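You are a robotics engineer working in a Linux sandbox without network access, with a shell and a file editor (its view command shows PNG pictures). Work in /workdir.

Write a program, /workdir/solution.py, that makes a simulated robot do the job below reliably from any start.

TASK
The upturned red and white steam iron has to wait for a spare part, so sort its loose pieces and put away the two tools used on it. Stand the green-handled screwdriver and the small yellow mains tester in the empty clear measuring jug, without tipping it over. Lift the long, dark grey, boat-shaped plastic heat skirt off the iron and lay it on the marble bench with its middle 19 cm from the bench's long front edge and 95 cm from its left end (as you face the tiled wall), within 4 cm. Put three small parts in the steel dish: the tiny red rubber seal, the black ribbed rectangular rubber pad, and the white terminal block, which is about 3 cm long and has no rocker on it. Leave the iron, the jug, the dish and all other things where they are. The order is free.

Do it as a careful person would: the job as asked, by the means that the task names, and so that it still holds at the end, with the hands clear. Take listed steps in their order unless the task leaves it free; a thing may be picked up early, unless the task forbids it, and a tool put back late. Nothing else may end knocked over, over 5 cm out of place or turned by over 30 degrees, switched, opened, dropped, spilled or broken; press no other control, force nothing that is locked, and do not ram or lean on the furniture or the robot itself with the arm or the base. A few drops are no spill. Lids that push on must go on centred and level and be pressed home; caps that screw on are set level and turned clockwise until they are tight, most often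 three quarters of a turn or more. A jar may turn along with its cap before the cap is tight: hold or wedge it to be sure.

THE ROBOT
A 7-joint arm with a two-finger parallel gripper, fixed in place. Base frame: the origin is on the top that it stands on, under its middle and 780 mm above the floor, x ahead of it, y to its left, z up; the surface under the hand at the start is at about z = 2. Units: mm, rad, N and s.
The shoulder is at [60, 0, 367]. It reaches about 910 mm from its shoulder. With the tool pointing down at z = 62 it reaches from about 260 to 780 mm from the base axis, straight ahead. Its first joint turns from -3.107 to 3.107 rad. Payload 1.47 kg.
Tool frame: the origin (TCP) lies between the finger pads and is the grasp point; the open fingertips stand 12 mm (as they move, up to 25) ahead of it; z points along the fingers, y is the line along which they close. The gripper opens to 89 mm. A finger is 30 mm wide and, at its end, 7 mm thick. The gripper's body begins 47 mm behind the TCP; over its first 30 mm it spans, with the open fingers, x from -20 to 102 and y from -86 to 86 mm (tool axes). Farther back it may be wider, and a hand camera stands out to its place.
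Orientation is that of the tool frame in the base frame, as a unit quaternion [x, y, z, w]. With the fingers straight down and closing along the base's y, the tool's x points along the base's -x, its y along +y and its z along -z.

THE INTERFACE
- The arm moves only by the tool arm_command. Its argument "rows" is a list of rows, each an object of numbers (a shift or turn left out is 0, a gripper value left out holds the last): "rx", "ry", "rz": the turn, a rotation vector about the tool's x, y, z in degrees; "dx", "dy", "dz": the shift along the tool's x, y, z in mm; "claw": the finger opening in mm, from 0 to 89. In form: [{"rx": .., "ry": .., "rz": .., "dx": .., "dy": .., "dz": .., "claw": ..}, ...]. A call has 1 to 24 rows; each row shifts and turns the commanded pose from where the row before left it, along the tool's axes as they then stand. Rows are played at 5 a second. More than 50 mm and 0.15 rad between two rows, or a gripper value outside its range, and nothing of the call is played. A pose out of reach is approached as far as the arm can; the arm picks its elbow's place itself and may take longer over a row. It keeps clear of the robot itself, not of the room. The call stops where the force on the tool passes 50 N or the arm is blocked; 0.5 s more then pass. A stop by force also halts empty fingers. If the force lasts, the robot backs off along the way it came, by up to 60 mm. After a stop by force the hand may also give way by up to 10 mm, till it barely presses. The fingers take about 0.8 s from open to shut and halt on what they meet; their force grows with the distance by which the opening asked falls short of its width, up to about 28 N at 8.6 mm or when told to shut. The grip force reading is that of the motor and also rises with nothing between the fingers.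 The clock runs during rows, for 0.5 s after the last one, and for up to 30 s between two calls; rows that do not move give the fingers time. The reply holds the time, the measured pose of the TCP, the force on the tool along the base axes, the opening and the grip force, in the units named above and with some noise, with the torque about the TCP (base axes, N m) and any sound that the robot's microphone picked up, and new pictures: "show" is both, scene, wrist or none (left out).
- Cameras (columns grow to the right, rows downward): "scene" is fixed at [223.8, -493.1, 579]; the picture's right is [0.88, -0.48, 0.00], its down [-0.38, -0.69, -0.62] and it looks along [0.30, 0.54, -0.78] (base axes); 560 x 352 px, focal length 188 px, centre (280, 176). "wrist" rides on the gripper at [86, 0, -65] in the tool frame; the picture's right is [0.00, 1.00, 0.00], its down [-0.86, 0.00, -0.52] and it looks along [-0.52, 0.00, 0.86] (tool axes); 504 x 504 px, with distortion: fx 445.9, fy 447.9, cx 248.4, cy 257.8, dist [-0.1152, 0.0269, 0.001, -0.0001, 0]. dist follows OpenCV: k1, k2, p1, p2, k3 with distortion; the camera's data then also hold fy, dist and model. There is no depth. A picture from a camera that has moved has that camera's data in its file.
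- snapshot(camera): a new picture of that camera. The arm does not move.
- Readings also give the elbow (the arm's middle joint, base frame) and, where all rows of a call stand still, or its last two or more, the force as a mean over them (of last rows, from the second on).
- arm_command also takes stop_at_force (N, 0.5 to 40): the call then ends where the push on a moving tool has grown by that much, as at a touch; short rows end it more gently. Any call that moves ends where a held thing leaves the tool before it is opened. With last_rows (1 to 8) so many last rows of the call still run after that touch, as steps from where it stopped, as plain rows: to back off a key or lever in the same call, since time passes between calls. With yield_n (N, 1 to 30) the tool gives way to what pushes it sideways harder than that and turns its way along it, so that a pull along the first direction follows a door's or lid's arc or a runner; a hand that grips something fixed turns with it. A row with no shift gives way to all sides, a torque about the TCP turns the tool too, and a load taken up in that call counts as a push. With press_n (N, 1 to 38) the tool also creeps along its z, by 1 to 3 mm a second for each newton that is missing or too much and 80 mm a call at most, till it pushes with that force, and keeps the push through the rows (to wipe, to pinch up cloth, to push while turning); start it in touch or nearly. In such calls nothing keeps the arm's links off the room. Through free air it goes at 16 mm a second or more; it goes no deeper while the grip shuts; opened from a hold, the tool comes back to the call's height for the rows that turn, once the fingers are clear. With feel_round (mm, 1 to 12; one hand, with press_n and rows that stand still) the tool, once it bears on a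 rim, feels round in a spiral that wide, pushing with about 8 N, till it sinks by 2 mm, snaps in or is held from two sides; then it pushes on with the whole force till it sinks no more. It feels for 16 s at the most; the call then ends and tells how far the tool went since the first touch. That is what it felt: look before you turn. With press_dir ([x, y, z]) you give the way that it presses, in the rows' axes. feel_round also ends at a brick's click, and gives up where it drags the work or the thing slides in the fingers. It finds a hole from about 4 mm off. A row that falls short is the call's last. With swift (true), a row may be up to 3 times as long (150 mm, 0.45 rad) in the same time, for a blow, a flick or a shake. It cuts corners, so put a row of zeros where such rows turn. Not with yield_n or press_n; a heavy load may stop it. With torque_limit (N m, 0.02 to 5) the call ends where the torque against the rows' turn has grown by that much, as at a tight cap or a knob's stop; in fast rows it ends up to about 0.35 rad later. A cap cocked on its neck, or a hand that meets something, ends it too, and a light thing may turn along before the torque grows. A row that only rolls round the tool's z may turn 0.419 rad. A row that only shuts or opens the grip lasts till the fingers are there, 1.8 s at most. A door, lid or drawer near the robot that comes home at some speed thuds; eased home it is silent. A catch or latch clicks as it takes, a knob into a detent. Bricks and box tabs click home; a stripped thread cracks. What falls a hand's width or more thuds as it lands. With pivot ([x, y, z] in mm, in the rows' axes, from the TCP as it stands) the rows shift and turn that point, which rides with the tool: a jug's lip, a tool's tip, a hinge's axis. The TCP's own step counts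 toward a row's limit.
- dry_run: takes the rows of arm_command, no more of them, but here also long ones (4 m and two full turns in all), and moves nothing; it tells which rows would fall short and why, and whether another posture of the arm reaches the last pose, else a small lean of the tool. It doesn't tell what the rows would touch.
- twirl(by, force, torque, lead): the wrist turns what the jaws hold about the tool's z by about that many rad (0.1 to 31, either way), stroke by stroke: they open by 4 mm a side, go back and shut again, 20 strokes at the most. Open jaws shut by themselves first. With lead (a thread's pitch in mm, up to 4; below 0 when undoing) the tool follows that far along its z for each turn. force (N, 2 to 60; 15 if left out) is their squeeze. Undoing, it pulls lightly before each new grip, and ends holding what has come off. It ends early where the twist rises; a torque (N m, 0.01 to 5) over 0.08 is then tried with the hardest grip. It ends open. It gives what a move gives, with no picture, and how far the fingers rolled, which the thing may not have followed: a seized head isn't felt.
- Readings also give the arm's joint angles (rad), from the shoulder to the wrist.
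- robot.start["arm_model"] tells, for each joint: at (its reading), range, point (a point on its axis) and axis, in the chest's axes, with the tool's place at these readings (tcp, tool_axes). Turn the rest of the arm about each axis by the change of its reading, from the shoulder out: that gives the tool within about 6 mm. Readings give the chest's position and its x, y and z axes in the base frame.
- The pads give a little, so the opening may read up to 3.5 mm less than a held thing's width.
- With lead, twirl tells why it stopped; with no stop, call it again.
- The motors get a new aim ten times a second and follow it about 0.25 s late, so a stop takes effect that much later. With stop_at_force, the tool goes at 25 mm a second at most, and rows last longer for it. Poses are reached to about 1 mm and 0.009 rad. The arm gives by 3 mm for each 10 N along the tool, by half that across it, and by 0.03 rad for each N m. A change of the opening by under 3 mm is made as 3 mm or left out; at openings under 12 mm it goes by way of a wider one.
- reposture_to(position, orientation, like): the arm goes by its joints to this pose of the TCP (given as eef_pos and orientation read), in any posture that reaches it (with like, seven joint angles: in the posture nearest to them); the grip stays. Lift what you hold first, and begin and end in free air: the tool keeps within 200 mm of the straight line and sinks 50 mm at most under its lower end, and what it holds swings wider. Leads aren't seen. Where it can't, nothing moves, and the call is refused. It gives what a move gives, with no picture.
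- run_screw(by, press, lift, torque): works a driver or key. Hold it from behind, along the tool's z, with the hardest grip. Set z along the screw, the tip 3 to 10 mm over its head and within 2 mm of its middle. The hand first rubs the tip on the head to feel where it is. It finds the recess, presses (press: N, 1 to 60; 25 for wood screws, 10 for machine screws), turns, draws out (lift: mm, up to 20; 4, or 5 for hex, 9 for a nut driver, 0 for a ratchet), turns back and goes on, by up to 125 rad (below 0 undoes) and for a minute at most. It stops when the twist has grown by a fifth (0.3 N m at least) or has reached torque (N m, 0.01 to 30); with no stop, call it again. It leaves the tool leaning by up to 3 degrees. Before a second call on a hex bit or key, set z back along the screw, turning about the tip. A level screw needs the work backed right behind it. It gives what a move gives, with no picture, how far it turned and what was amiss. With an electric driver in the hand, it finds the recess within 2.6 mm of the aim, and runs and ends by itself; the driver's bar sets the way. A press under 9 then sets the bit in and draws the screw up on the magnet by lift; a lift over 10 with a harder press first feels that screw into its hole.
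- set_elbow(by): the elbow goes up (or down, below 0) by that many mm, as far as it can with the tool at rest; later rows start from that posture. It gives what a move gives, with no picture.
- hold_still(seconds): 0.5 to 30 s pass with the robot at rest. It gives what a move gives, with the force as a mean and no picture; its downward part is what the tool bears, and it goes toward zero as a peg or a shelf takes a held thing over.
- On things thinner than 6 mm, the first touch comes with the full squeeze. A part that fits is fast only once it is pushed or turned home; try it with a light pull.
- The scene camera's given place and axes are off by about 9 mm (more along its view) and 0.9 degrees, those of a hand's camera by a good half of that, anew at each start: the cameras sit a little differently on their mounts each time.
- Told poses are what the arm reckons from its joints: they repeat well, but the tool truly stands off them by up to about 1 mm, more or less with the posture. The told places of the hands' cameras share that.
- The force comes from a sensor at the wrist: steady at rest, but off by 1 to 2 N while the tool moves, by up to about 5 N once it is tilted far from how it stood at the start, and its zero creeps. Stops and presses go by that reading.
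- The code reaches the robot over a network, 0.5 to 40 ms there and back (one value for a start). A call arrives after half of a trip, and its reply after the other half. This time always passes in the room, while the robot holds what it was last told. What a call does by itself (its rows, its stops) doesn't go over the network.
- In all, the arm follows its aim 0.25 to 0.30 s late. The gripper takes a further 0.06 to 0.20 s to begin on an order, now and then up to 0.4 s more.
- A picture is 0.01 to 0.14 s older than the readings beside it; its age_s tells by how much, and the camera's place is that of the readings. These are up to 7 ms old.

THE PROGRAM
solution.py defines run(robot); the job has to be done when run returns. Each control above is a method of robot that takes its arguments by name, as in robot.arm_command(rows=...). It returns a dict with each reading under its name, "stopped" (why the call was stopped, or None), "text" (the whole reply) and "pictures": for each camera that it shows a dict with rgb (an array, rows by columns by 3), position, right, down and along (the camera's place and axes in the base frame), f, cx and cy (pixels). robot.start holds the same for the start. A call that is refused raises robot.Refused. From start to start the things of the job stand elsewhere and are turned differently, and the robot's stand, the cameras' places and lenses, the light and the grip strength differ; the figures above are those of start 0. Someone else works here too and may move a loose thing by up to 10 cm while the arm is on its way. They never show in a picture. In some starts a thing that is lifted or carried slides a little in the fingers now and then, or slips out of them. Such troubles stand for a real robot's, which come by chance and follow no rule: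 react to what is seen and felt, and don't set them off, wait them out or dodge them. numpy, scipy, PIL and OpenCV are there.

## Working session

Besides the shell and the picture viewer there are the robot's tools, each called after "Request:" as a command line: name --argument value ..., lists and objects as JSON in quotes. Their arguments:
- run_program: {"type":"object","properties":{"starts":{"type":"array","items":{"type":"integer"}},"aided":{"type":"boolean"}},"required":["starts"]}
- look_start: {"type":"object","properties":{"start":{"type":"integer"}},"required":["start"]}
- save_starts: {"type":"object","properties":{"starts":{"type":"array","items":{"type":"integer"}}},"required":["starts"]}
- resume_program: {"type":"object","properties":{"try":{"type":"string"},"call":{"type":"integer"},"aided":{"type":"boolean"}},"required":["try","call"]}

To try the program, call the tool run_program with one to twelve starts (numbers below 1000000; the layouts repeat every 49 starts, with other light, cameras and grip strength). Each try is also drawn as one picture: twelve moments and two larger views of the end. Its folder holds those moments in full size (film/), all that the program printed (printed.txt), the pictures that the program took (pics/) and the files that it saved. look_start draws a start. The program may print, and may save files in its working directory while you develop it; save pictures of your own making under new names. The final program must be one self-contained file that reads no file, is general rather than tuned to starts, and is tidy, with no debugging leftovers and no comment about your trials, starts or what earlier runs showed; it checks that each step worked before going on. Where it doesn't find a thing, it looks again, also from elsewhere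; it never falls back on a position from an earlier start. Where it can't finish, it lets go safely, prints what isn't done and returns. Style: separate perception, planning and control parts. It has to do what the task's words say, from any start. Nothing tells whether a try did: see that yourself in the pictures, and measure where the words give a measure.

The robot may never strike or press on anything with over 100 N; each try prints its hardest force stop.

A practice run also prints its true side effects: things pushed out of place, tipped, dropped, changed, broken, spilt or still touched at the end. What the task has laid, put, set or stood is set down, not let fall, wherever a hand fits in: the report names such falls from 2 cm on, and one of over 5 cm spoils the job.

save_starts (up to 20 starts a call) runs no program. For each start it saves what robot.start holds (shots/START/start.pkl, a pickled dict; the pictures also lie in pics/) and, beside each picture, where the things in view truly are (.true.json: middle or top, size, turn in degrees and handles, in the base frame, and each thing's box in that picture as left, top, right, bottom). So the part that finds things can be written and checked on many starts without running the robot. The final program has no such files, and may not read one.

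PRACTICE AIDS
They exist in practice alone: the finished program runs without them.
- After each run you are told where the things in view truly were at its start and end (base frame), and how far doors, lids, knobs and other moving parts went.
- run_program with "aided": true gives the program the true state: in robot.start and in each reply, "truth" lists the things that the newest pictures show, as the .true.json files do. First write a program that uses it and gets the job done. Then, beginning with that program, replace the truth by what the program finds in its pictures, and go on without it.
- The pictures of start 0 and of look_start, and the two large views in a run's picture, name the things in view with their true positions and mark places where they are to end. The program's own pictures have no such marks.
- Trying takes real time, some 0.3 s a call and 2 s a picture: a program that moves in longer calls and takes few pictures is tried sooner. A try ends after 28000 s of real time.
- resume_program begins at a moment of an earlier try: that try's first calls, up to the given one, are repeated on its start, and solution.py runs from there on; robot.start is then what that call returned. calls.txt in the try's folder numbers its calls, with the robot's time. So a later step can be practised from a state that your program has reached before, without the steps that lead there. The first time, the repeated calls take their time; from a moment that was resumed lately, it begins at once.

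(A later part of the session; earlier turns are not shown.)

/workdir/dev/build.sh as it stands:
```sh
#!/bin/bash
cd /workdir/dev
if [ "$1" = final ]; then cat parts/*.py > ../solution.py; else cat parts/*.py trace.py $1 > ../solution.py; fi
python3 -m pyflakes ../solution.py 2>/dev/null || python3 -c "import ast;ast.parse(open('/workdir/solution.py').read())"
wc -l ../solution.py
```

```bash
cd /workdir/dev; ./build.sh; cat parts/*.py | awk 'length>120' | head; cat chk.py | head -60
```

```text
2531 ../solution.py
import pickle,sys,glob,numpy as np,re
for d in sorted(glob.glob('/workdir/runs/%s_*'%sys.argv[1])):
    try: L=pickle.load(open(d+'/log.pkl','rb'))['log']
    except Exception as e: print(d,e);continue
    T={}
    for e in L: T.update(e['truth'])
    if not T: continue
    c=lambda n:np.array(T[n]['centre'])
    D=c('steel parts dish');J=c('measuring jug')
    o=['%s r%.0f z%.0f'%(k,np.hypot(*(c(n)-D)[:2]),c(n)[2]) for k,n in (('pad','black ribbed rubber pad'),('blk','terminal block'),('seal','red steam seal'))]
    o+=['%s z%.0f t%d'%(k,c(n)[2],180-T[n]['tilt']) for k,n in (('test','yellow mains tester'),('drv','green screwdriver'))]
    t=open(d+'/trace.txt').read()
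    print(d[14:],*o,'| slid %d off %d ref %d noview %d stop %d'%(t.count('slid True'),t.count('off posture'),t.count('!! refused'),t.count('no view'),t.count('!! stop')),'EXC'*('Traceback' in t),sep='  ')
```

Request:
run_program --starts '[1038,1039,1040,1041,1042,1043,1044,1045,1046,1047,1048,1049]' --aided true

```text
start 1038: the program ran to its end; ended at 418 s after 289 calls; force stops 0; side effects: none; picture: runs/054_start1038/film.png
truly, at the start (base frame, mm): green screwdriver middle [363.0, 90.0, 17.0], turned 45.0 degrees; measuring jug middle [579.0, -331.0, 75.0], turned -45.0 degrees; yellow mains tester middle [463.0, -209.0, 9.0], turned -45.0 degrees; iron heat skirt middle [648.0, 175.0, 161.0], turned 102.0 degrees; bench front strip top [323.0, -313.0, 0.0], turned -45.0 degrees; red steam seal middle [480.0, -109.0, 6.0], turned 75.0 degrees; steel parts dish middle [382.0, -56.0, 23.0], turned -45.0 degrees; black ribbed rubber pad middle [528.0, -420.0, 6.0], turned 138.0 degrees; terminal block middle [594.0, -79.0, 8.0], turned 120.0 degrees
truly, at the end (base frame, mm): green screwdriver middle [582.0, -317.0, 105.0], turned -57.0 degrees; measuring jug middle [579.0, -331.0, 75.0], turned -45.0 degrees; yellow mains tester middle [569.0, -352.0, 69.0], turned -180.0 degrees; iron heat skirt middle [295.0, -201.0, 13.0], turned 128.0 degrees; bench front strip top [323.0, -313.0, 0.0], turned -45.0 degrees; steel parts dish middle [382.0, -56.0, 23.0], turned -45.0 degrees; black ribbed rubber pad middle [374.0, -47.0, 22.0], turned 172.0 degrees; terminal block middle [399.0, -90.0, 22.0], turned 0.0 degrees; black rag middle [778.0, -246.0, 19.0], its own corners [[652.0, -140.0, 5.0], [821.0, -416.0, 5.0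], [905.0, -331.0, 5.0], [750.0, -72.0, 29.0]], 56% lying open; iron soleplate middle [599.0, -15.0, 35.0], turned -168.0 degrees; small screw middle [780.0, -106.0, 29.0], turned -95.0 degrees
truly, parts that move: brass terminal screw turns from 0 (shut) to 1080 (open) degrees: 360 at the start, 360 to 360 on the way, 360 at the end; steel terminal screw turns from 0 (shut) to 1080 (open) degrees: 0 at the start, 0 to 0 on the way, 0 at the end; large fibre router back antenna turns from 18 (shut) to 95 (open) degrees: 17.7 at the start, 17.7 to 17.7 on the way, 17.7 at the end; bit case lid turns from 0 (shut) to 165 (open) degrees: -0 at the start, -0 to -0 on the way, -0 at the end; skirt's neutral contact slides from 0 (shut) to 2 (open) mm: -0 at the start, -0 to -0 on the way, -0 at the end; skirt's live contact slides from 0 (shut) to 2 (open) mm: -0 at the start, -0 to -0 on the way, -0 at the end; round modem antenna turns from 85 (shut) to 95 (open) degrees: 85.1 at the start, 85.1 to 85.1 on the way, 85.1 at the end; top right small parts cabinet drawer slides from 0 (shut) to 125 (open) mm: 0 at the start, 0 to 0 on the way, 0 at the end
275 the fingers met something over the green screwdriver | 418 All is put away. cpu 65

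start 1039: the program ran to its end; ended at 326 s after 231 calls; force stops 0; side effects: none; picture: runs/054_start1039/film.png
truly, at the start (base frame, mm): green screwdriver middle [393.0, 70.0, 17.0], turned 90.0 degrees; measuring jug middle [843.0, -75.0, 75.0], turned 0.0 degrees; yellow mains tester middle [675.0, -71.0, 9.0], turned 0.0 degrees; iron heat skirt middle [534.0, 332.0, 161.0], turned 147.0 degrees; bench front strip top [650.0, -243.0, 0.0], turned 0.0 degrees; red steam seal middle [660.0, 43.0, 6.0], turned -56.0 degrees; steel parts dish middle [510.0, -20.0, 23.0], turned 0.0 degrees; black ribbed rubber pad middle [659.0, -296.0, 6.0], turned 132.0 degrees; terminal block middle [703.0, 57.0, 8.0], turned 160.0 degrees; skirt's neutral contact middle [599.0, 266.0, 153.0], slid to -0.0 (shut 0.0, open 2.0); skirt's live contact middle [620.0, 300.0, 153.0], slid to -0.0 (shut 0.0, open 2.0); steam iron housing middle [566.0, 351.0, 87.0], turned 156.0 degrees; bit case lid middle [400.0, 229.0, 39.0], turned to -0.0 degrees (shut 0.0, open 165.0); small screw middle [454.0, 194.0, 29.0], turned -150.0 degrees; screwdriver bit case middle [392.0, 226.0, 30.0], turned 27.0 degrees; black cord clamp middle [467.0, 250.0, 29.0], turned 41.0 degrees
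truly, at the end (base frame, mm): green screwdriver middle [842.0, -71.0, 105.0], turned -56.0 degrees; measuring jug middle [843.0, -75.0, 75.0], turned 0.0 degrees; yellow mains tester middle [855.0, -92.0, 70.0], turned -121.0 degrees; iron heat skirt middle [551.0, -187.0, 13.0], turned 172.0 degrees; bench front strip top [650.0, -243.0, 0.0], turned 0.0 degrees; steel parts dish middle [510.0, -20.0, 23.0], turned 0.0 degrees; black ribbed rubber pad middle [533.0, -21.0, 22.0], turned 90.0 degrees; terminal block middle [485.0, -4.0, 22.0], turned 180.0 degrees; skirt's live contact middle [643.0, -180.0, 5.0], slid to -0.0 (shut 0.0, open 2.0); black rag middle [925.0, 126.0, 19.0], its own corners [[760.0, 112.0, 5.0], [1075.0, 36.0, 5.0], [1074.0, 156.0, 5.0], [782.0, 229.0, 29.0]], 56% lying open; iron soleplate middle [635.0, 163.0, 35.0], turned -123.0 degrees
truly, parts that move: skirt's neutral contact slides from 0 (shut) to 2 (open) mm: -0 at the start, -0 to -0 on the way, -0 at the end; skirt's live contact slides from 0 (shut) to 2 (open) mm: -0 at the start, -0 to -0 on the way, -0 at the end; bit case lid turns from 0 (shut) to 165 (open) degrees: -0 at the start, -0 to -0 on the way, -0 at the end; round modem antenna turns from 85 (shut) to 95 (open) degrees: 85.1 at the start, 85.1 to 85.1 on the way, 85.1 at the end; large fibre router back antenna turns from 18 (shut) to 95 (open) degrees: 17.7 at the start, 17.7 to 17.7 on the way, 17.7 at the end; pliers handle turns from 0 (shut) to 32 (open) degrees: 0 at the start, 0 to 0 on the way, 0 at the end; steel terminal screw turns from 0 (shut) to 1080 (open) degrees: 0 at the start, 0 to 0 on the way, 0 at the end; large fibre router front antenna turns from 4 (shut) to 95 (open) degrees: 4.4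 at the start, 4.4 to 4.4 on the way, 4.4 at the end
326 All is put away. cpu 37

start 1040: the program ran to its end; ended at 354 s after 253 calls; force stops 0; side effects: none; picture: runs/054_start1040/film.png
truly, at the start (base frame, mm): green screwdriver middle [393.0, 70.0, 17.0], turned 90.0 degrees; measuring jug middle [843.0, -75.0, 75.0], turned 0.0 degrees; yellow mains tester middle [675.0, -71.0, 9.0], turned 0.0 degrees; iron heat skirt middle [534.0, 332.0, 161.0], turned 147.0 degrees; bench front strip top [650.0, -243.0, 0.0], turned 0.0 degrees; red steam seal middle [694.0, 97.0, 6.0], turned -177.0 degrees; steel parts dish middle [485.0, -50.0, 23.0], turned -9.0 degrees; black ribbed rubber pad middle [831.0, -229.0, 6.0], turned -138.0 degrees; terminal block middle [625.0, 25.0, 8.0], turned 123.0 degrees
truly, at the end (base frame, mm): green screwdriver middle [811.0, -61.0, 104.0], turned -121.0 degrees; measuring jug middle [847.0, -56.0, 75.0], turned -4.0 degrees; yellow mains tester middle [858.0, -36.0, 70.0], turned -58.0 degrees; iron heat skirt middle [548.0, -192.0, 13.0], turned 179.0 degrees; bench front strip top [650.0, -243.0, 0.0], turned 0.0 degrees; steel parts dish middle [484.0, -50.0, 23.0], turned -9.0 degrees; black ribbed rubber pad middle [499.0, -36.0, 22.0], turned -65.0 degrees; terminal block middle [468.0, -73.0, 22.0], turned 30.0 degrees; skirt's live contact middle [638.0, -174.0, 5.0], slid to -0.0 (shut 0.0, open 2.0); black rag middle [925.0, 126.0, 19.0], its own corners [[760.0, 112.0, 5.0], [1075.0, 36.0, 5.0], [1074.0, 156.0, 5.0], [782.0, 229.0, 29.0]], 56% lying open; iron soleplate middle [635.0, 163.0, 35.0], turned -123.0 degrees; steel terminal screw middle [693.0, 217.0, 43.0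], turned to 0.0 degrees (shut 0.0, open 1080.0); small screw middle [827.0, 226.0, 29.0], turned -50.0 degrees; brass terminal screw middle [660.0, 239.0, 43.0], turned to 360.0 degrees (shut 0.0, open 1080.0)
truly, parts that move: skirt's neutral contact slides from 0 (shut) to 2 (open) mm: -0 at the start, -0 to -0 on the way, -0 at the end; skirt's live contact slides from 0 (shut) to 2 (open) mm: -0 at the start, -0 to -0 on the way, -0 at the end; round modem antenna turns from 85 (shut) to 95 (open) degrees: 85.1 at the start, 85.1 to 85.1 on the way, 85.1 at the end; large fibre router back antenna turns from 18 (shut) to 95 (open) degrees: 17.7 at the start, 17.7 to 17.7 on the way, 17.7 at the end; bit case lid turns from 0 (shut) to 165 (open) degrees: -0 at the start, -0 to -0 on the way, -0 at the end; pliers handle turns from 0 (shut) to 32 (open) degrees: 0 at the start, 0 to 0 on the way, 0 at the end; steel terminal screw turns from 0 (shut) to 1080 (open) degrees: 0 at the start, 0 to 0 on the way, 0 at the end; brass terminal screw turns from 0 (shut) to 1080 (open) degrees: 360 at the start, 360 to 360 on the way, 360 at the end
60 the fingers did not close on the black rubber pad, but to 0 mm | 354 All is put away. cpu 42

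start 1041: the program ran to its end; ended at 427 s after 305 calls; force stops 0; side effects: none; picture: runs/054_start1041/film.png
truly, at the start (base frame, mm): green screwdriver middle [443.0, 70.0, 17.0], turned 90.0 degrees; measuring jug middle [893.0, -75.0, 75.0], turned 0.0 degrees; yellow mains tester middle [725.0, -71.0, 9.0], turned 0.0 degrees; iron heat skirt middle [584.0, 332.0, 161.0], turned 147.0 degrees; bench front strip top [700.0, -243.0, 0.0], turned 0.0 degrees; red steam seal middle [705.0, 83.0, 6.0], turned -111.0 degrees; steel parts dish middle [560.0, -20.0, 23.0], turned 0.0 degrees; black ribbed rubber pad middle [568.0, -180.0, 6.0], turned 129.0 degrees; terminal block middle [595.0, 85.0, 8.0], turned -169.0 degrees
truly, at the end (base frame, mm): green screwdriver middle [890.0, -81.0, 105.0], turned -124.0 degrees; measuring jug middle [892.0, -75.0, 75.0], turned -1.0 degrees; yellow mains tester middle [911.0, -62.0, 71.0], turned -71.0 degrees; iron heat skirt middle [597.0, -186.0, 13.0], turned 173.0 degrees; bench front strip top [700.0, -243.0, 0.0], turned 0.0 degrees; steel parts dish middle [560.0, -20.0, 23.0], turned 0.0 degrees; black ribbed rubber pad middle [584.0, -21.0, 22.0], turned 90.0 degrees; terminal block middle [530.0, 4.0, 22.0], turned 180.0 degrees; skirt's live contact middle [688.0, -177.0, 5.0], slid to -0.0 (shut 0.0, open 2.0); black rag middle [975.0, 126.0, 19.0], its own corners [[810.0, 112.0, 5.0], [1125.0, 36.0, 5.0], [1124.0, 156.0, 5.0], [832.0, 229.0, 29.0]], 56% lying open; iron soleplate middle [685.0, 163.0, 35.0], turned -123.0 degrees
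truly, parts that move: skirt's neutral contact slides from 0 (shut) to 2 (open) mm: -0 at the start, -0 to -0 on the way, -0 at the end; skirt's live contact slides from 0 (shut) to 2 (open) mm: -0 at the start, -0 to -0 on the way, -0 at the end; round modem antenna turns from 85 (shut) to 95 (open) degrees: 85.1 at the start, 85.1 to 85.1 on the way, 85.1 at the end; large fibre router back antenna turns from 18 (shut) to 95 (open) degrees: 17.7 at the start, 17.7 to 17.7 on the way, 17.7 at the end; bit case lid turns from 0 (shut) to 165 (open) degrees: -0 at the start, -0 to -0 on the way, -0 at the end; pliers handle turns from 0 (shut) to 32 (open) degrees: 0 at the start, 0 to 0 on the way, 0 at the end; steel terminal screw turns from 0 (shut) to 1080 (open) degrees: 0 at the start, 0 to 0 on the way, 0 at the end; brass terminal screw turns from 0 (shut) to 1080 (open) degrees: 360 at the start, 360 to 360 on the way, 360 at the end
163 the fingers did not close on the red rubber seal, but to 0 mm | 300 the green screwdriver slipped from the fingers | 427 All is put away. cpu 51

start 1042: the program ran to its end; ended at 460 s after 335 calls; force stops 0; side effects: none; picture: runs/054_start1042/film.png
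truly, at the start (base frame, mm): green screwdriver middle [443.0, 70.0, 17.0], turned 90.0 degrees; measuring jug middle [893.0, -75.0, 75.0], turned 0.0 degrees; yellow mains tester middle [725.0, -71.0, 9.0], turned 0.0 degrees; iron heat skirt middle [584.0, 332.0, 161.0], turned 147.0 degrees; bench front strip top [700.0, -243.0, 0.0], turned 0.0 degrees; red steam seal middle [778.0, -97.0, 6.0], turned -144.0 degrees; steel parts dish middle [560.0, -20.0, 23.0], turned 0.0 degrees; black ribbed rubber pad middle [710.0, -209.0, 6.0], turned -14.0 degrees; terminal block middle [726.0, 70.0, 8.0], turned 180.0 degrees; large fibre router back antenna middle [420.0, 424.0, 90.0], turned to 17.7 degrees (shut 18.0, open 95.0); skirt's neutral contact middle [649.0, 266.0, 153.0], slid to -0.0 (shut 0.0, open 2.0); skirt's live contact middle [670.0, 300.0, 153.0], slid to -0.0 (shut 0.0, open 2.0); round modem antenna middle [485.0, 554.0, 143.0], turned to 85.1 degrees (shut 85.0, open 95.0); large fibre router middle [254.0, 335.0, 51.0], turned 50.0 degrees; bit case lid middle [450.0, 229.0, 39.0], turned to -0.0 degrees (shut 0.0, open 165.0); top right small parts cabinet drawer middle [9.0, 514.0, 439.0], slid to 0.0 (shut 0.0, open 125.0)
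truly, at the end (base frame, mm): green screwdriver middle [855.0, -84.0, 105.0], turned -79.0 degrees; measuring jug middle [893.0, -75.0, 75.0], turned 0.0 degrees; yellow mains tester middle [906.0, -64.0, 69.0], turned -78.0 degrees; iron heat skirt middle [603.0, -183.0, 13.0], turned 5.0 degrees; bench front strip top [700.0, -243.0, 0.0], turned 0.0 degrees; steel parts dish middle [560.0, -20.0, 23.0], turned 0.0 degrees; black ribbed rubber pad middle [583.0, -22.0, 22.0], turned 90.0 degrees; black rag middle [975.0, 126.0, 19.0], its own corners [[810.0, 112.0, 5.0], [1125.0, 36.0, 5.0], [1124.0, 156.0, 5.0], [832.0, 229.0, 29.0]], 56% lying open; iron soleplate middle [685.0, 163.0, 35.0], turned -123.0 degrees
truly, parts that move: large fibre router back antenna turns from 18 (shut) to 95 (open) degrees: 17.7 at the start, 17.7 to 17.7 on the way, 17.7 at the end; skirt's neutral contact slides from 0 (shut) to 2 (open) mm: -0 at the start, -0 to -0 on the way, -0 at the end; skirt's live contact slides from 0 (shut) to 2 (open) mm: -0 at the start, -0 to -0 on the way, -0 at the end; round modem antenna turns from 85 (shut) to 95 (open) degrees: 85.1 at the start, 85.1 to 85.1 on the way, 85.1 at the end; bit case lid turns from 0 (shut) to 165 (open) degrees: -0 at the start, -0 to -0 on the way, -0 at the end; top right small parts cabinet drawer slides from 0 (shut) to 125 (open) mm: 0 at the start, 0 to 0 on the way, 0 at the end; steel terminal screw turns from 0 (shut) to 1080 (open) degrees: 0 at the start, 0 to 0 on the way, 0 at the end; brass terminal screw turns from 0 (shut) to 1080 (open) degrees: 360 at the start, 360 to 360 on the way, 360 at the end
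186 there is no clear way to go | 229 the yellow mains tester slipped from the fingers | 312 the green screwdriver has shifted between the fingers | 410 the heat skirt slipped from the fingers | 460 All is put away. cpu 58

start 1043: the program ran to its end; ended at 312 s after 228 calls; force stops 0; side effects: none; picture: runs/054_start1043/film.png
truly, at the start (base frame, mm): green screwdriver middle [443.0, 70.0, 17.0], turned 90.0 degrees; measuring jug middle [893.0, -75.0, 75.0], turned 0.0 degrees; yellow mains tester middle [725.0, -71.0, 9.0], turned 0.0 degrees; iron heat skirt middle [584.0, 332.0, 161.0], turned 147.0 degrees; bench front strip top [700.0, -243.0, 0.0], turned 0.0 degrees; red steam seal middle [767.0, 111.0, 6.0], turned 27.0 degrees; steel parts dish middle [560.0, -20.0, 23.0], turned 0.0 degrees; black ribbed rubber pad middle [547.0, -274.0, 6.0], turned 76.0 degrees; terminal block middle [762.0, 22.0, 8.0], turned 69.0 degrees
truly, at the end (base frame, mm): green screwdriver middle [892.0, -79.0, 105.0], turned -123.0 degrees; measuring jug middle [893.0, -75.0, 75.0], turned 0.0 degrees; yellow mains tester middle [908.0, -63.0, 70.0], turned -75.0 degrees; iron heat skirt middle [596.0, -190.0, 13.0], turned 173.0 degrees; bench front strip top [700.0, -243.0, 0.0], turned 0.0 degrees; steel parts dish middle [560.0, -20.0, 23.0], turned 0.0 degrees; black ribbed rubber pad middle [581.0, -21.0, 22.0], turned 90.0 degrees; skirt's live contact middle [688.0, -182.0, 5.0], slid to -0.0 (shut 0.0, open 2.0); black rag middle [975.0, 126.0, 19.0], its own corners [[810.0, 112.0, 5.0], [1125.0, 36.0, 5.0], [1124.0, 156.0, 5.0], [832.0, 229.0, 29.0]], 56% lying open; iron soleplate middle [685.0, 163.0, 35.0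], turned -123.0 degrees; steel terminal screw middle [743.0, 217.0, 43.0], turned to 0.0 degrees (shut 0.0, open 1080.0); small screw middle [877.0, 226.0, 29.0], turned -50.0 degrees
truly, parts that move: skirt's neutral contact slides from 0 (shut) to 2 (open) mm: -0 at the start, -0 to -0 on the way, -0 at the end; skirt's live contact slides from 0 (shut) to 2 (open) mm: -0 at the start, -0 to -0 on the way, -0 at the end; round modem antenna turns from 85 (shut) to 95 (open) degrees: 85.1 at the start, 85.1 to 85.1 on the way, 85.1 at the end; large fibre router back antenna turns from 18 (shut) to 95 (open) degrees: 17.7 at the start, 17.7 to 17.7 on the way, 17.7 at the end; bit case lid turns from 0 (shut) to 165 (open) degrees: -0 at the start, -0 to -0 on the way, -0 at the end; steel terminal screw turns from 0 (shut) to 1080 (open) degrees: 0 at the start, 0 to 0 on the way, 0 at the end; pliers handle turns from 0 (shut) to 32 (open) degrees: 0 at the start, 0 to 0 on the way, 0 at the end; fan motor shaft turns from 0 (shut) to 360 (open) degrees: -0 at the start, -0 to -0 on the way, -0 at the end
312 All is put away. cpu 35

start 1044: the program ran to its end; ended at 364 s after 260 calls; force stops 0; side effects: none; picture: runs/054_start1044/film.png
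truly, at the start (base frame, mm): green screwdriver middle [443.0, 70.0, 17.0], turned 90.0 degrees; measuring jug middle [893.0, -75.0, 75.0], turned 0.0 degrees; yellow mains tester middle [725.0, -71.0, 9.0], turned 0.0 degrees; iron heat skirt middle [584.0, 332.0, 161.0], turned 147.0 degrees; bench front strip top [700.0, -243.0, 0.0], turned 0.0 degrees; red steam seal middle [749.0, 120.0, 6.0], turned -36.0 degrees; steel parts dish middle [580.0, -47.0, 23.0], turned 92.0 degrees; black ribbed rubber pad middle [584.0, -281.0, 6.0], turned -172.0 degrees; terminal block middle [769.0, 62.0, 8.0], turned -61.0 degrees; skirt's neutral contact middle [649.0, 266.0, 153.0], slid to -0.0 (shut 0.0, open 2.0); large fibre router back antenna middle [420.0, 424.0, 90.0], turned to 17.7 degrees (shut 18.0, open 95.0); bit case lid middle [450.0, 229.0, 39.0], turned to -0.0 degrees (shut 0.0, open 165.0); skirt's live contact middle [670.0, 300.0, 153.0], slid to -0.0 (shut 0.0, open 2.0); screwdriver bit case middle [442.0, 226.0, 30.0], turned 27.0 degrees; large fibre router middle [254.0, 335.0, 51.0], turned 50.0 degrees; skirt screw middle [409.0, 352.0, 30.0], turned -105.0 degrees
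truly, at the end (base frame, mm): green screwdriver middle [864.0, -79.0, 106.0], turned -21.0 degrees; measuring jug middle [893.0, -75.0, 75.0], turned 0.0 degrees; yellow mains tester middle [907.0, -92.0, 70.0], turned -120.0 degrees; iron heat skirt middle [599.0, -186.0, 13.0], turned 174.0 degrees; bench front strip top [700.0, -243.0, 0.0], turned 0.0 degrees; steel parts dish middle [506.0, -32.0, 23.0], turned 94.0 degrees; black ribbed rubber pad middle [529.0, -33.0, 22.0], turned -90.0 degrees; terminal block middle [477.0, -44.0, 22.0], turned -60.0 degrees; skirt's live contact middle [691.0, -176.0, 5.0], slid to -0.0 (shut 0.0, open 2.0); black rag middle [975.0, 126.0, 19.0], its own corners [[810.0, 112.0, 5.0], [1125.0, 36.0, 5.0], [1124.0, 156.0, 5.0], [832.0, 229.0, 29.0]], 56% lying open; iron soleplate middle [685.0, 163.0, 35.0], turned -123.0 degrees
truly, parts that move: skirt's neutral contact slides from 0 (shut) to 2 (open) mm: -0 at the start, -0 to -0 on the way, -0 at the end; large fibre router back antenna turns from 18 (shut) to 95 (open) degrees: 17.7 at the start, 17.7 to 17.7 on the way, 17.7 at the end; bit case lid turns from 0 (shut) to 165 (open) degrees: -0 at the start, -0 to -0 on the way, -0 at the end; skirt's live contact slides from 0 (shut) to 2 (open) mm: -0 at the start, -0 to -0 on the way, -0 at the end; round modem antenna turns from 85 (shut) to 95 (open) degrees: 85.1 at the start, 85.1 to 85.1 on the way, 85.1 at the end; steel terminal screw turns from 0 (shut) to 1080 (open) degrees: 0 at the start, 0 to 0 on the way, 0 at the end; pliers handle turns from 0 (shut) to 32 (open) degrees: 0 at the start, 0 to 0 on the way, 0 at the end; large fibre router front antenna turns from 4 (shut) to 95 (open) degrees: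 4.4 at the start, 4.4 to 4.4 on the way, 4.4 at the end
54 the black rubber pad slipped from the fingers | 364 All is put away. cpu 44

start 1045: the program ran to its end; ended at 360 s after 250 calls; force stops 0; side effects: none; picture: runs/054_start1045/film.png
truly, at the start (base frame, mm): green screwdriver middle [193.0, 320.0, 17.0], turned 90.0 degrees; measuring jug middle [643.0, 175.0, 75.0], turned 0.0 degrees; yellow mains tester middle [475.0, 179.0, 9.0], turned 0.0 degrees; iron heat skirt middle [334.0, 582.0, 161.0], turned 147.0 degrees; bench front strip top [450.0, 7.0, 0.0], turned 0.0 degrees; red steam seal middle [479.0, 291.0, 6.0], turned -52.0 degrees; steel parts dish middle [298.0, 199.0, 23.0], turned -83.0 degrees; black ribbed rubber pad middle [454.0, 49.0, 6.0], turned -113.0 degrees; terminal block middle [439.0, 293.0, 8.0], turned 67.0 degrees
truly, at the end (base frame, mm): green screwdriver middle [629.0, 188.0, 105.0], turned 0.0 degrees; measuring jug middle [643.0, 175.0, 75.0], turned 0.0 degrees; yellow mains tester middle [656.0, 159.0, 70.0], turned -120.0 degrees; iron heat skirt middle [346.0, 46.0, 13.0], turned 174.0 degrees; bench front strip top [450.0, 7.0, 0.0], turned 0.0 degrees; steel parts dish middle [298.0, 199.0, 23.0], turned -83.0 degrees; black ribbed rubber pad middle [320.0, 198.0, 22.0], turned -90.0 degrees; terminal block middle [267.0, 208.0, 22.0], turned 90.0 degrees; black rag middle [725.0, 376.0, 19.0], its own corners [[560.0, 362.0, 5.0], [875.0, 286.0, 5.0], [874.0, 406.0, 5.0], [582.0, 479.0, 29.0]], 56% lying open; iron soleplate middle [435.0, 413.0, 35.0], turned -123.0 degrees
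truly, parts that move: skirt's neutral contact slides from 0 (shut) to 2 (open) mm: -0 at the start, -0 to -0 on the way, -0 at the end; skirt's live contact slides from 0 (shut) to 2 (open) mm: -0 at the start, -0 to -0 on the way, -0 at the end; bit case lid turns from 0 (shut) to 165 (open) degrees: -0 at the start, -0 to -0 on the way, -0 at the end; large fibre router back antenna turns from 18 (shut) to 95 (open) degrees: 17.7 at the start, 17.7 to 17.7 on the way, 17.7 at the end; steel terminal screw turns from 0 (shut) to 1080 (open) degrees: 0 at the start, 0 to 0 on the way, 0 at the end; brass terminal screw turns from 0 (shut) to 1080 (open) degrees: 360 at the start, 360 to 360 on the way, 360 at the end; pliers handle turns from 0 (shut) to 32 (open) degrees: 0 at the start, 0 to 0 on the way, 0 at the end; round modem antenna turns from 85 (shut) to 95 (open) degrees: 85.1 at the start, 85.1 to 85.1 on the way, 85.1 at the end
124 the fingers did not close on the red rubber seal, but to 0 mm | 360 All is put away. cpu 48

start 1046: the program ran to its end; ended at 362 s after 256 calls; force stops 0; side effects: none; picture: runs/054_start1046/film.png
truly, at the start (base frame, mm): green screwdriver middle [363.0, 89.0, 17.0], turned 45.0 degrees; measuring jug middle [579.0, -331.0, 75.0], turned -45.0 degrees; yellow mains tester middle [463.0, -209.0, 9.0], turned -45.0 degrees; iron heat skirt middle [648.0, 175.0, 161.0], turned 102.0 degrees; bench front strip top [323.0, -313.0, 0.0], turned -45.0 degrees; red steam seal middle [515.0, -62.0, 6.0], turned -168.0 degrees; steel parts dish middle [382.0, -57.0, 23.0], turned -45.0 degrees; black ribbed rubber pad middle [532.0, -449.0, 6.0], turned 6.0 degrees; terminal block middle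 [602.0, -87.0, 8.0], turned 6.0 degrees
truly, at the end (base frame, mm): green screwdriver middle [581.0, -326.0, 105.0], turned -122.0 degrees; measuring jug middle [579.0, -331.0, 75.0], turned -45.0 degrees; yellow mains tester middle [596.0, -305.0, 70.0], turned -60.0 degrees; iron heat skirt middle [296.0, -200.0, 13.0], turned 129.0 degrees; bench front strip top [323.0, -313.0, 0.0], turned -45.0 degrees; steel parts dish middle [382.0, -57.0, 23.0], turned -45.0 degrees; black ribbed rubber pad middle [406.0, -57.0, 22.0], turned 90.0 degrees; terminal block middle [376.0, -75.0, 22.0], turned -91.0 degrees; black rag middle [778.0, -247.0, 19.0], its own corners [[652.0, -140.0, 5.0], [821.0, -417.0, 5.0], [905.0, -331.0, 5.0], [750.0, -73.0, 29.0]], 56% lying open; iron soleplate middle [599.0, -16.0, 35.0], turned -168.0 degrees; small screw middle [780.0, -106.0, 29.0], turned -95.0 degrees
truly, parts that move: brass terminal screw turns from 0 (shut) to 1080 (open) degrees: 360 at the start, 360 to 360 on the way, 360 at the end; bit case lid turns from 0 (shut) to 165 (open) degrees: -0 at the start, -0 to -0 on the way, -0 at the end; skirt's neutral contact slides from 0 (shut) to 2 (open) mm: -0 at the start, -0 to -0 on the way, -0 at the end; skirt's live contact slides from 0 (shut) to 2 (open) mm: -0 at the start, -0 to -0 on the way, -0 at the end; large fibre router back antenna turns from 18 (shut) to 95 (open) degrees: 17.7 at the start, 17.7 to 17.7 on the way, 17.7 at the end; round modem antenna turns from 85 (shut) to 95 (open) degrees: 85.1 at the start, 85.1 to 85.1 on the way, 85.1 at the end; steel terminal screw turns from 0 (shut) to 1080 (open) degrees: 0 at the start, 0 to 0 on the way, 0 at the end; top right small parts cabinet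 drawer slides from 0 (shut) to 125 (open) mm: 0 at the start, 0 to 0 on the way, 0 at the end
362 All is put away. cpu 52

start 1047: the program ran to its end; ended at 505 s after 363 calls; force stops 0; side effects: none; picture: runs/054_start1047/film.png
truly, at the start (base frame, mm): green screwdriver middle [443.0, 70.0, 17.0], turned 90.0 degrees; measuring jug middle [893.0, -75.0, 75.0], turned 0.0 degrees; yellow mains tester middle [725.0, -71.0, 9.0], turned 0.0 degrees; iron heat skirt middle [584.0, 332.0, 161.0], turned 147.0 degrees; bench front strip top [700.0, -243.0, 0.0], turned 0.0 degrees; red steam seal middle [761.0, 8.0, 6.0], turned 173.0 degrees; steel parts dish middle [560.0, -20.0, 23.0], turned 0.0 degrees; black ribbed rubber pad middle [632.0, -199.0, 6.0], turned 158.0 degrees; terminal block middle [674.0, 45.0, 8.0], turned 80.0 degrees; skirt's neutral contact middle [649.0, 266.0, 153.0], slid to -0.0 (shut 0.0, open 2.0); skirt's live contact middle [670.0, 300.0, 153.0], slid to -0.0 (shut 0.0, open 2.0); bit case lid middle [450.0, 229.0, 39.0], turned to -0.0 degrees (shut 0.0, open 165.0); screwdriver bit case middle [442.0, 226.0, 30.0], turned 27.0 degrees; small screw middle [504.0, 194.0, 29.0], turned -150.0 degrees; large fibre router back antenna middle [420.0, 424.0, 90.0], turned to 17.7 degrees (shut 18.0, open 95.0); black cord clamp middle [517.0, 250.0, 29.0], turned 41.0 degrees
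truly, at the end (base frame, mm): green screwdriver middle [886.0, -87.0, 105.0], turned -169.0 degrees; measuring jug middle [893.0, -75.0, 75.0], turned 0.0 degrees; yellow mains tester middle [908.0, -88.0, 70.0], turned -120.0 degrees; iron heat skirt middle [603.0, -186.0, 13.0], turned 173.0 degrees; bench front strip top [700.0, -243.0, 0.0], turned 0.0 degrees; steel parts dish middle [560.0, -20.0, 23.0], turned 0.0 degrees; black ribbed rubber pad middle [584.0, -23.0, 22.0], turned -90.0 degrees; terminal block middle [537.0, -2.0, 22.0], turned 1.0 degrees; skirt's live contact middle [695.0, -177.0, 5.0], slid to -0.0 (shut 0.0, open 2.0); black rag middle [975.0, 126.0, 19.0], its own corners [[810.0, 112.0, 5.0], [1125.0, 36.0, 5.0], [1124.0, 156.0, 5.0], [832.0, 229.0, 29.0]], 56% lying open; iron soleplate middle [685.0, 163.0, 35.0], turned -123.0 degrees; small screw middle [877.0, 226.0, 29.0], turned -50.0 degrees
truly, parts that move: skirt's neutral contact slides from 0 (shut) to 2 (open) mm: -0 at the start, -0 to -0 on the way, -0 at the end; skirt's live contact slides from 0 (shut) to 2 (open) mm: -0 at the start, -0 to -0 on the way, -0 at the end; bit case lid turns from 0 (shut) to 165 (open) degrees: -0 at the start, -0 to -0 on the way, -0 at the end; large fibre router back antenna turns from 18 (shut) to 95 (open) degrees: 17.7 at the start, 17.7 to 17.7 on the way, 17.7 at the end; round modem antenna turns from 85 (shut) to 95 (open) degrees: 85.1 at the start, 85.1 to 85.1 on the way, 85.1 at the end; steel terminal screw turns from 0 (shut) to 1080 (open) degrees: 0 at the start, 0 to 0 on the way, 0 at the end; pliers handle turns from 0 (shut) to 32 (open) degrees: 0 at the start, 0 to 0 on the way, 0 at the end; brass terminal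 screw turns from 0 (shut) to 1080 (open) degrees: 360 at the start, 360 to 360 on the way, 360 at the end
310 the heat skirt is not seen in its place | 365 the heat skirt was not found | 428 the heat skirt was not found | 505 All is put away. cpu 107

start 1048: the program ran to its end; ended at 439 s after 306 calls; force stops 0; side effects: none; picture: runs/054_start1048/film.png
truly, at the start (base frame, mm): green screwdriver middle [363.0, 90.0, 17.0], turned 45.0 degrees; measuring jug middle [579.0, -331.0, 75.0], turned -45.0 degrees; yellow mains tester middle [463.0, -209.0, 9.0], turned -45.0 degrees; iron heat skirt middle [648.0, 175.0, 161.0], turned 102.0 degrees; bench front strip top [323.0, -313.0, 0.0], turned -45.0 degrees; red steam seal middle [623.0, -152.0, 6.0], turned -127.0 degrees; steel parts dish middle [382.0, -56.0, 23.0], turned -45.0 degrees; black ribbed rubber pad middle [498.0, -472.0, 6.0], turned -41.0 degrees; terminal block middle [550.0, -83.0, 8.0], turned 108.0 degrees; skirt's neutral contact middle [647.0, 83.0, 153.0], slid to -0.0 (shut 0.0, open 2.0); skirt's live contact middle [686.0, 92.0, 153.0], slid to -0.0 (shut 0.0, open 2.0)
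truly, at the end (base frame, mm): green screwdriver middle [570.0, -334.0, 105.0], turned -171.0 degrees; measuring jug middle [579.0, -331.0, 75.0], turned -45.0 degrees; yellow mains tester middle [597.0, -306.0, 70.0], turned -60.0 degrees; iron heat skirt middle [294.0, -198.0, 13.0], turned 128.0 degrees; bench front strip top [323.0, -313.0, 0.0], turned -45.0 degrees; steel parts dish middle [382.0, -56.0, 23.0], turned -45.0 degrees; black ribbed rubber pad middle [404.0, -54.0, 22.0], turned 90.0 degrees; terminal block middle [353.0, -31.0, 22.0], turned -180.0 degrees; black rag middle [778.0, -246.0, 19.0], its own corners [[652.0, -140.0, 5.0], [821.0, -416.0, 5.0], [905.0, -331.0, 5.0], [750.0, -72.0, 29.0]], 56% lying open; iron soleplate middle [599.0, -15.0, 35.0], turned -168.0 degrees; small screw middle [780.0, -106.0, 29.0], turned -95.0 degrees
truly, parts that move: skirt's neutral contact slides from 0 (shut) to 2 (open) mm: -0 at the start, -0 to -0 on the way, -0 at the end; skirt's live contact slides from 0 (shut) to 2 (open) mm: -0 at the start, -0 to -0 on the way, -0 at the end; brass terminal screw turns from 0 (shut) to 1080 (open) degrees: 360 at the start, 360 to 360 on the way, 360 at the end; steel terminal screw turns from 0 (shut) to 1080 (open) degrees: 0 at the start, 0 to 0 on the way, 0 at the end; large fibre router back antenna turns from 18 (shut) to 95 (open) degrees: 17.7 at the start, 17.7 to 17.7 on the way, 17.7 at the end; bit case lid turns from 0 (shut) to 165 (open) degrees: -0 at the start, -0 to -0 on the way, -0 at the end; round modem antenna turns from 85 (shut) to 95 (open) degrees: 85.1 at the start, 85.1 to 85.1 on the way, 85.1 at the end; large fibre router power button slides from 0 (shut) to 2 (open) mm: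 -0 at the start, -0 to -0 on the way, -0 at the end
141 the fingers met something over the red rubber seal | 155 the red rubber seal is not seen where it was | 301 the green screwdriver is not seen where it was | 439 All is put away. cpu 66

start 1049: the program ran to its end; ended at 307 s after 228 calls; force stops 0; side effects: none; picture: runs/054_start1049/film.png
truly, at the start (base frame, mm): green screwdriver middle [443.0, 70.0, 17.0], turned 90.0 degrees; measuring jug middle [893.0, -75.0, 75.0], turned 0.0 degrees; yellow mains tester middle [725.0, -71.0, 9.0], turned 0.0 degrees; iron heat skirt middle [584.0, 332.0, 161.0], turned 147.0 degrees; bench front strip top [700.0, -243.0, 0.0], turned 0.0 degrees; steel parts dish middle [560.0, -20.0, 23.0], turned 0.0 degrees; black ribbed rubber pad middle [730.0, -239.0, 6.0], turned 56.0 degrees
truly, at the end (base frame, mm): green screwdriver middle [884.0, -88.0, 105.0], turned -168.0 degrees; measuring jug middle [893.0, -75.0, 75.0], turned 1.0 degrees; yellow mains tester middle [906.0, -88.0, 69.0], turned -120.0 degrees; iron heat skirt middle [599.0, -186.0, 13.0], turned 173.0 degrees; bench front strip top [700.0, -243.0, 0.0], turned 0.0 degrees; steel parts dish middle [560.0, -20.0, 23.0], turned 0.0 degrees; black ribbed rubber pad middle [582.0, -19.0, 22.0], turned 90.0 degrees; terminal block middle [536.0, 1.0, 22.0], turned -180.0 degrees; skirt's live contact middle [690.0, -176.0, 5.0], slid to -0.0 (shut 0.0, open 2.0); black rag middle [975.0, 126.0, 19.0], its own corners [[810.0, 112.0, 5.0], [1125.0, 36.0, 5.0], [1124.0, 156.0, 5.0], [832.0, 229.0, 29.0]], 56% lying open; iron soleplate middle [685.0, 163.0, 35.0], turned -123.0 degrees; small screw middle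 [877.0, 226.0, 29.0], turned -50.0 degrees
truly, parts that move: skirt's neutral contact slides from 0 (shut) to 2 (open) mm: -0 at the start, -0 to -0 on the way, -0 at the end; skirt's live contact slides from 0 (shut) to 2 (open) mm: -0 at the start, -0 to -0 on the way, -0 at the end; large fibre router back antenna turns from 18 (shut) to 95 (open) degrees: 17.7 at the start, 17.7 to 17.7 on the way, 17.7 at the end; round modem antenna turns from 85 (shut) to 95 (open) degrees: 85.1 at the start, 85.1 to 85.1 on the way, 85.1 at the end; bit case lid turns from 0 (shut) to 165 (open) degrees: -0 at the start, -0 to -0 on the way, -0 at the end; steel terminal screw turns from 0 (shut) to 1080 (open) degrees: 0 at the start, 0 to 0 on the way, 0 at the end; pliers handle turns from 0 (shut) to 32 (open) degrees: 0 at the start, 0 to 0 on the way, 0 at the end; brass terminal screw turns from 0 (shut) to 1080 (open) degrees: 360 at the start, 360 to 360 on the way, 360 at the end
307 All is put away. cpu 35
```

```bash
cd /workdir; python3 dev/chk.py 054; echo; awk '$1>=270' runs/054_start1047/trace.txt | cut -c1-220
```

```text
054_start1038  pad r12 z22  blk r38 z22  seal r37 z20  test z69 t17  drv z105 t31  | slid 1 off 2 ref 0 noview 0 stop 0  
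054_start1039  pad r23 z22  blk r30 z22  seal r31 z20  test z70 t15  drv z105 t31  | slid 0 off 0 ref 0 noview 0 stop 0  
054_start1040  pad r21 z22  blk r28 z22  seal r40 z20  test z70 t16  drv z104 t33  | slid 1 off 0 ref 0 noview 0 stop 0  
054_start1041  pad r24 z22  blk r38 z22  seal r29 z20  test z71 t13  drv z105 t31  | slid 2 off 0 ref 0 noview 0 stop 1  
054_start1042  pad r23 z22  blk r30 z22  seal r33 z20  test z69 t18  drv z105 t32  | slid 0 off 1 ref 0 noview 0 stop 3  
054_start1043  pad r21 z22  blk r28 z22  seal r33 z20  test z70 t16  drv z105 t31  | slid 0 off 0 ref 0 noview 0 stop 0  
054_start1044  pad r23 z22  blk r31 z22  seal r39 z23  test z70 t14  drv z106 t31  | slid 1 off 0 ref 0 noview 0 stop 1  
054_start1045  pad r22 z22  blk r32 z22  seal r33 z20  test z70 t16  drv z105 t31  | slid 0 off 3 ref 0 noview 0 stop 0  
054_start1046  pad r24 z22  blk r19 z22  seal r25 z20  test z70 t15  drv z105 t31  | slid 1 off 3 ref 0 noview 0 stop 0  
054_start1047  pad r24 z22  blk r29 z22  seal r30 z20  test z70 t16  drv z105 t31  | slid 0 off 0 ref 0 noview 0 stop 0  
054_start1048  pad r22 z22  blk r38 z22  seal r21 z23  test z70 t15  drv z105 t31  | slid 1 off 1 ref 0 noview 0 stop 0  
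054_start1049  pad r22 z22  blk r32 z22  seal r29 z20  test z69 t18  drv z105 t31  | slid 0 off 0 ref 0 noview 0 stop 0  

  278 sight heat skirt #43 x2: (587 330 146) 147° m0.18 ERR (3 -2) 
  278   skirt error 532 
  278   grasps 3 (0, 4.0, 0.3) 
  284   follow #44: (584 331 146) 148° m0.18 ERR (0 -1) 
  289   down p(625 373 174) z(-1 1 -100) x(90 -44 -1) c1.4 q(33 48 -0 59 1 73 60) short 1.5 
  292   holds w 4.4 
  300   down p(620 -128 30) z(0 -0 -100) x(100 1 0) c0.9 q(-13 39 0 103 -0 38 -13) short -1.7 
  310 sight heat skirt #46 x2: (512 -50 22) -160° m0.51 ERR (-91 136) [5s]
  310   skirt error 161 
  310 >> the heat skirt is not seen in its place
  319 sight heat skirt #48 x2: None [5s]
  333 sight heat skirt #50 x2: None [5s]
  341 leads heat skirt:  [5s]
  365 leads heat skirt:  [5s]
  365 survey done, mat (288 258) edge (-1 -369 0) -0.1 mount [ 0.7  0.6 -0.4 -0.1 -0.8 -0.7] [5s]
  365 >> the heat skirt was not found
  374 sight heat skirt #61 x2: None [5s]
  387 sight heat skirt #63 x2: None [5s]
  395 leads heat skirt:  [5s]
  428 leads heat skirt:  [5s]
  428 survey done, mat (288 258) edge (-1 -369 0) -0.1 mount [ 0.7  0.6 -0.4 -0.1 -0.8 -0.7] [6s]
  428 >> the heat skirt was not found
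  439 sight heat skirt #76 x2: None [5s]
  453 sight heat skirt #78 x2: None [5s]
  461 leads heat skirt:  [5s]
  485 leads heat skirt: (606 -188 1) 172° m0.29 ERR (3 -2) | (607 391 1) 152° m0.58 ERR (4 577) 
  485 survey done, mat (288 258) edge (-1 -369 0) -0.1 mount [ 0.7  0.6 -0.4 -0.1 -0.8 -0.7] 
  493 sight heat skirt #89 x2: (605 -187 -1) 173° m0.12 ERR (2 -1) 
  493   skirt error 7 
  498 sight steel dish #90 x1: (561 -20 2) 0° m-0.19 ERR (1 0) 
  498   in dish #90 black: (24 -2 14) m0.32 
  498   in dish #90 red: (-23 -20 14) m0.42 
  498   in dish #90 white: False 
  500   in dish #91 white: (-22 18 14) m-0.28 
  505 sight measuring jug #93 x2: (894 -75 2) 1° m0.47 ERR (1 -0) 
  505   in jug #93 green: tilt 30 {'centre': [886.0, -87.0, 105.0], 'tilt': 149} 
  505   in jug #93 yellow: tilt 14 {'centre': [908.0, -88.0, 70.0], 'tilt': 164} 
  505 >> All is put away.
  505 cpu 107 mount [ 0.7  0.6 -0.4 -0.1 -0.8 -0.7]
```

```bash
cd /workdir; grep -n "jug" runs/054_start1040/trace.txt | cut -c1-200; echo; awk '$1>=40 && $1<=80' runs/054_start1040/trace.txt | cut -c1-200; echo; awk '$1>=165 && $1<=235' runs/054_start1042/trace.txt | cut -c1-200
```

```text
2:   27 leads measuring jug: (842 -70 2) 0° m0.46 ERR (-1 5) | (551 190 2) 0° m0.69 ERR (-292 265) 
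11:   44 sight measuring jug #10 x2: (842 -72 2) 0° m0.37 ERR (-1 3) 
55:  206 sight measuring jug #31 x1: (847 -52 2) 1° m0.30 ERR (-1 5) 
57:  230 sight measuring jug #34 x2: (848 -55 2) -6° m0.36 ERR (-0 2) 
58:  230   in jug #34 yellow: tilt 14 {'centre': [860.0, -37.0, 70.0], 'tilt': 164} 
66:  264 sight measuring jug #39 x1: (847 -55 2) -6° m0.19 ERR (-1 2) 
68:  294 sight measuring jug #42 x2: (847 -53 2) -3° m0.43 ERR (-0 3) 
69:  294   in jug #42 green: tilt 27 {'centre': [811.0, -61.0, 104.0], 'tilt': 147} 
84:  354 sight measuring jug #52 x2: (847 -53 2) -4° m0.43 ERR (-0 3) 
85:  354   in jug #52 yellow: tilt 14 {'centre': [858.0, -36.0, 70.0], 'tilt': 164} 
86:  354   in jug #52 green: tilt 26 {'centre': [811.0, -61.0, 104.0], 'tilt': 147} 

   44 sight measuring jug #10 x2: (842 -72 2) 0° m0.37 ERR (-1 3) 
   46 sight black #11 x1: (830 -227 0) 42° m0.29 ERR (-1 2) 
   46   grasps 3 (0, 4.0, 0.3) 
   51   follow #12: (830 -227 0) -138° m0.31 ERR (-1 2) 
   56   down p(814 -234 29) z(49 20 -85) x(73 44 53) c7.2 q(-33 64 15 67 22 30 -75) short -0.2 
   60 >> the fingers did not close on the black rubber pad, but to 0 mm
   63 sight black #13 x1: (881 -205 0) 42° m0.36 ERR (-1 1) 
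   63   grasps 0 (0, 4.0, 0.3) 
   67   follow #14: (880 -205 0) 42° m0.36 ERR (-2 1) 
   73   down p(867 -213 39) z(76 -20 -62) x(60 -15 79) c2.8 q(-16 73 2 68 1 -13 -3) short -0.3 
   78   slid True 

  166   down p(725 -19 31) z(-0 -57 -82) x(-0 -82 57) c4.8 q(12 65 2 58 -38 71 121) short 0.1 
  167   slide #28 yellow 0 true -1
  169   holds w 12.8 [6s]
  173 sight measuring jug #29 x1: (891 -76 2) 0° m0.33 ERR (-2 -1) 
  180   !! swung #30 (30 1 49) -> (1 1 70) true (6 0 69)
  186 sight measuring jug #31 x1: (892 -76 2) 0° m0.36 ERR (-1 -1) 
  186 >> there is no clear way to go
  200   down p(725 -19 31) z(-0 -57 -82) x(-0 -82 57) c4.8 q(12 65 2 58 -38 71 121) short 6.9 
  209   space yellow (724 -73 7) tilt 95 m0.40 ends (12 4) raised False true ([724.0, -71.0, 9.0], 90)
  209 sight yellow #33 x2: (724 -72 9) -91° m0.39 ERR (-0 -1) 
  209   grasps 0 (0, 4.0, 0.3) 
  209   grasps 7 (0, 0.5, 0.7) 
  221   follow #34: (724 -72 9) -91° m0.38 ERR (-0 -1) 
  225   down p(724 -19 31) z(-1 -57 -82) x(-1 -82 57) c4.3 q(12 65 2 58 -38 71 121) short -0.2 
  226   slide #35 yellow 0 true -1
  228   !! stop stopped in row 4: the held thing left the tool; the commanded pose is now the measured one (723 -19 84) f [-0.1, 0.1, 0.1]
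  229 >> the yellow mains tester slipped from the fingers
  233   space yellow (724 -72 6) tilt 96 m0.34 ends (13 2) raised False true ([724.0, -69.0, 9.0], 90)
  233 sight yellow #37 x2: (724 -71 9) -89° m0.43 ERR (-0 -2) 
  233   grasps 1 (0, 4.0, 0.3) 
```

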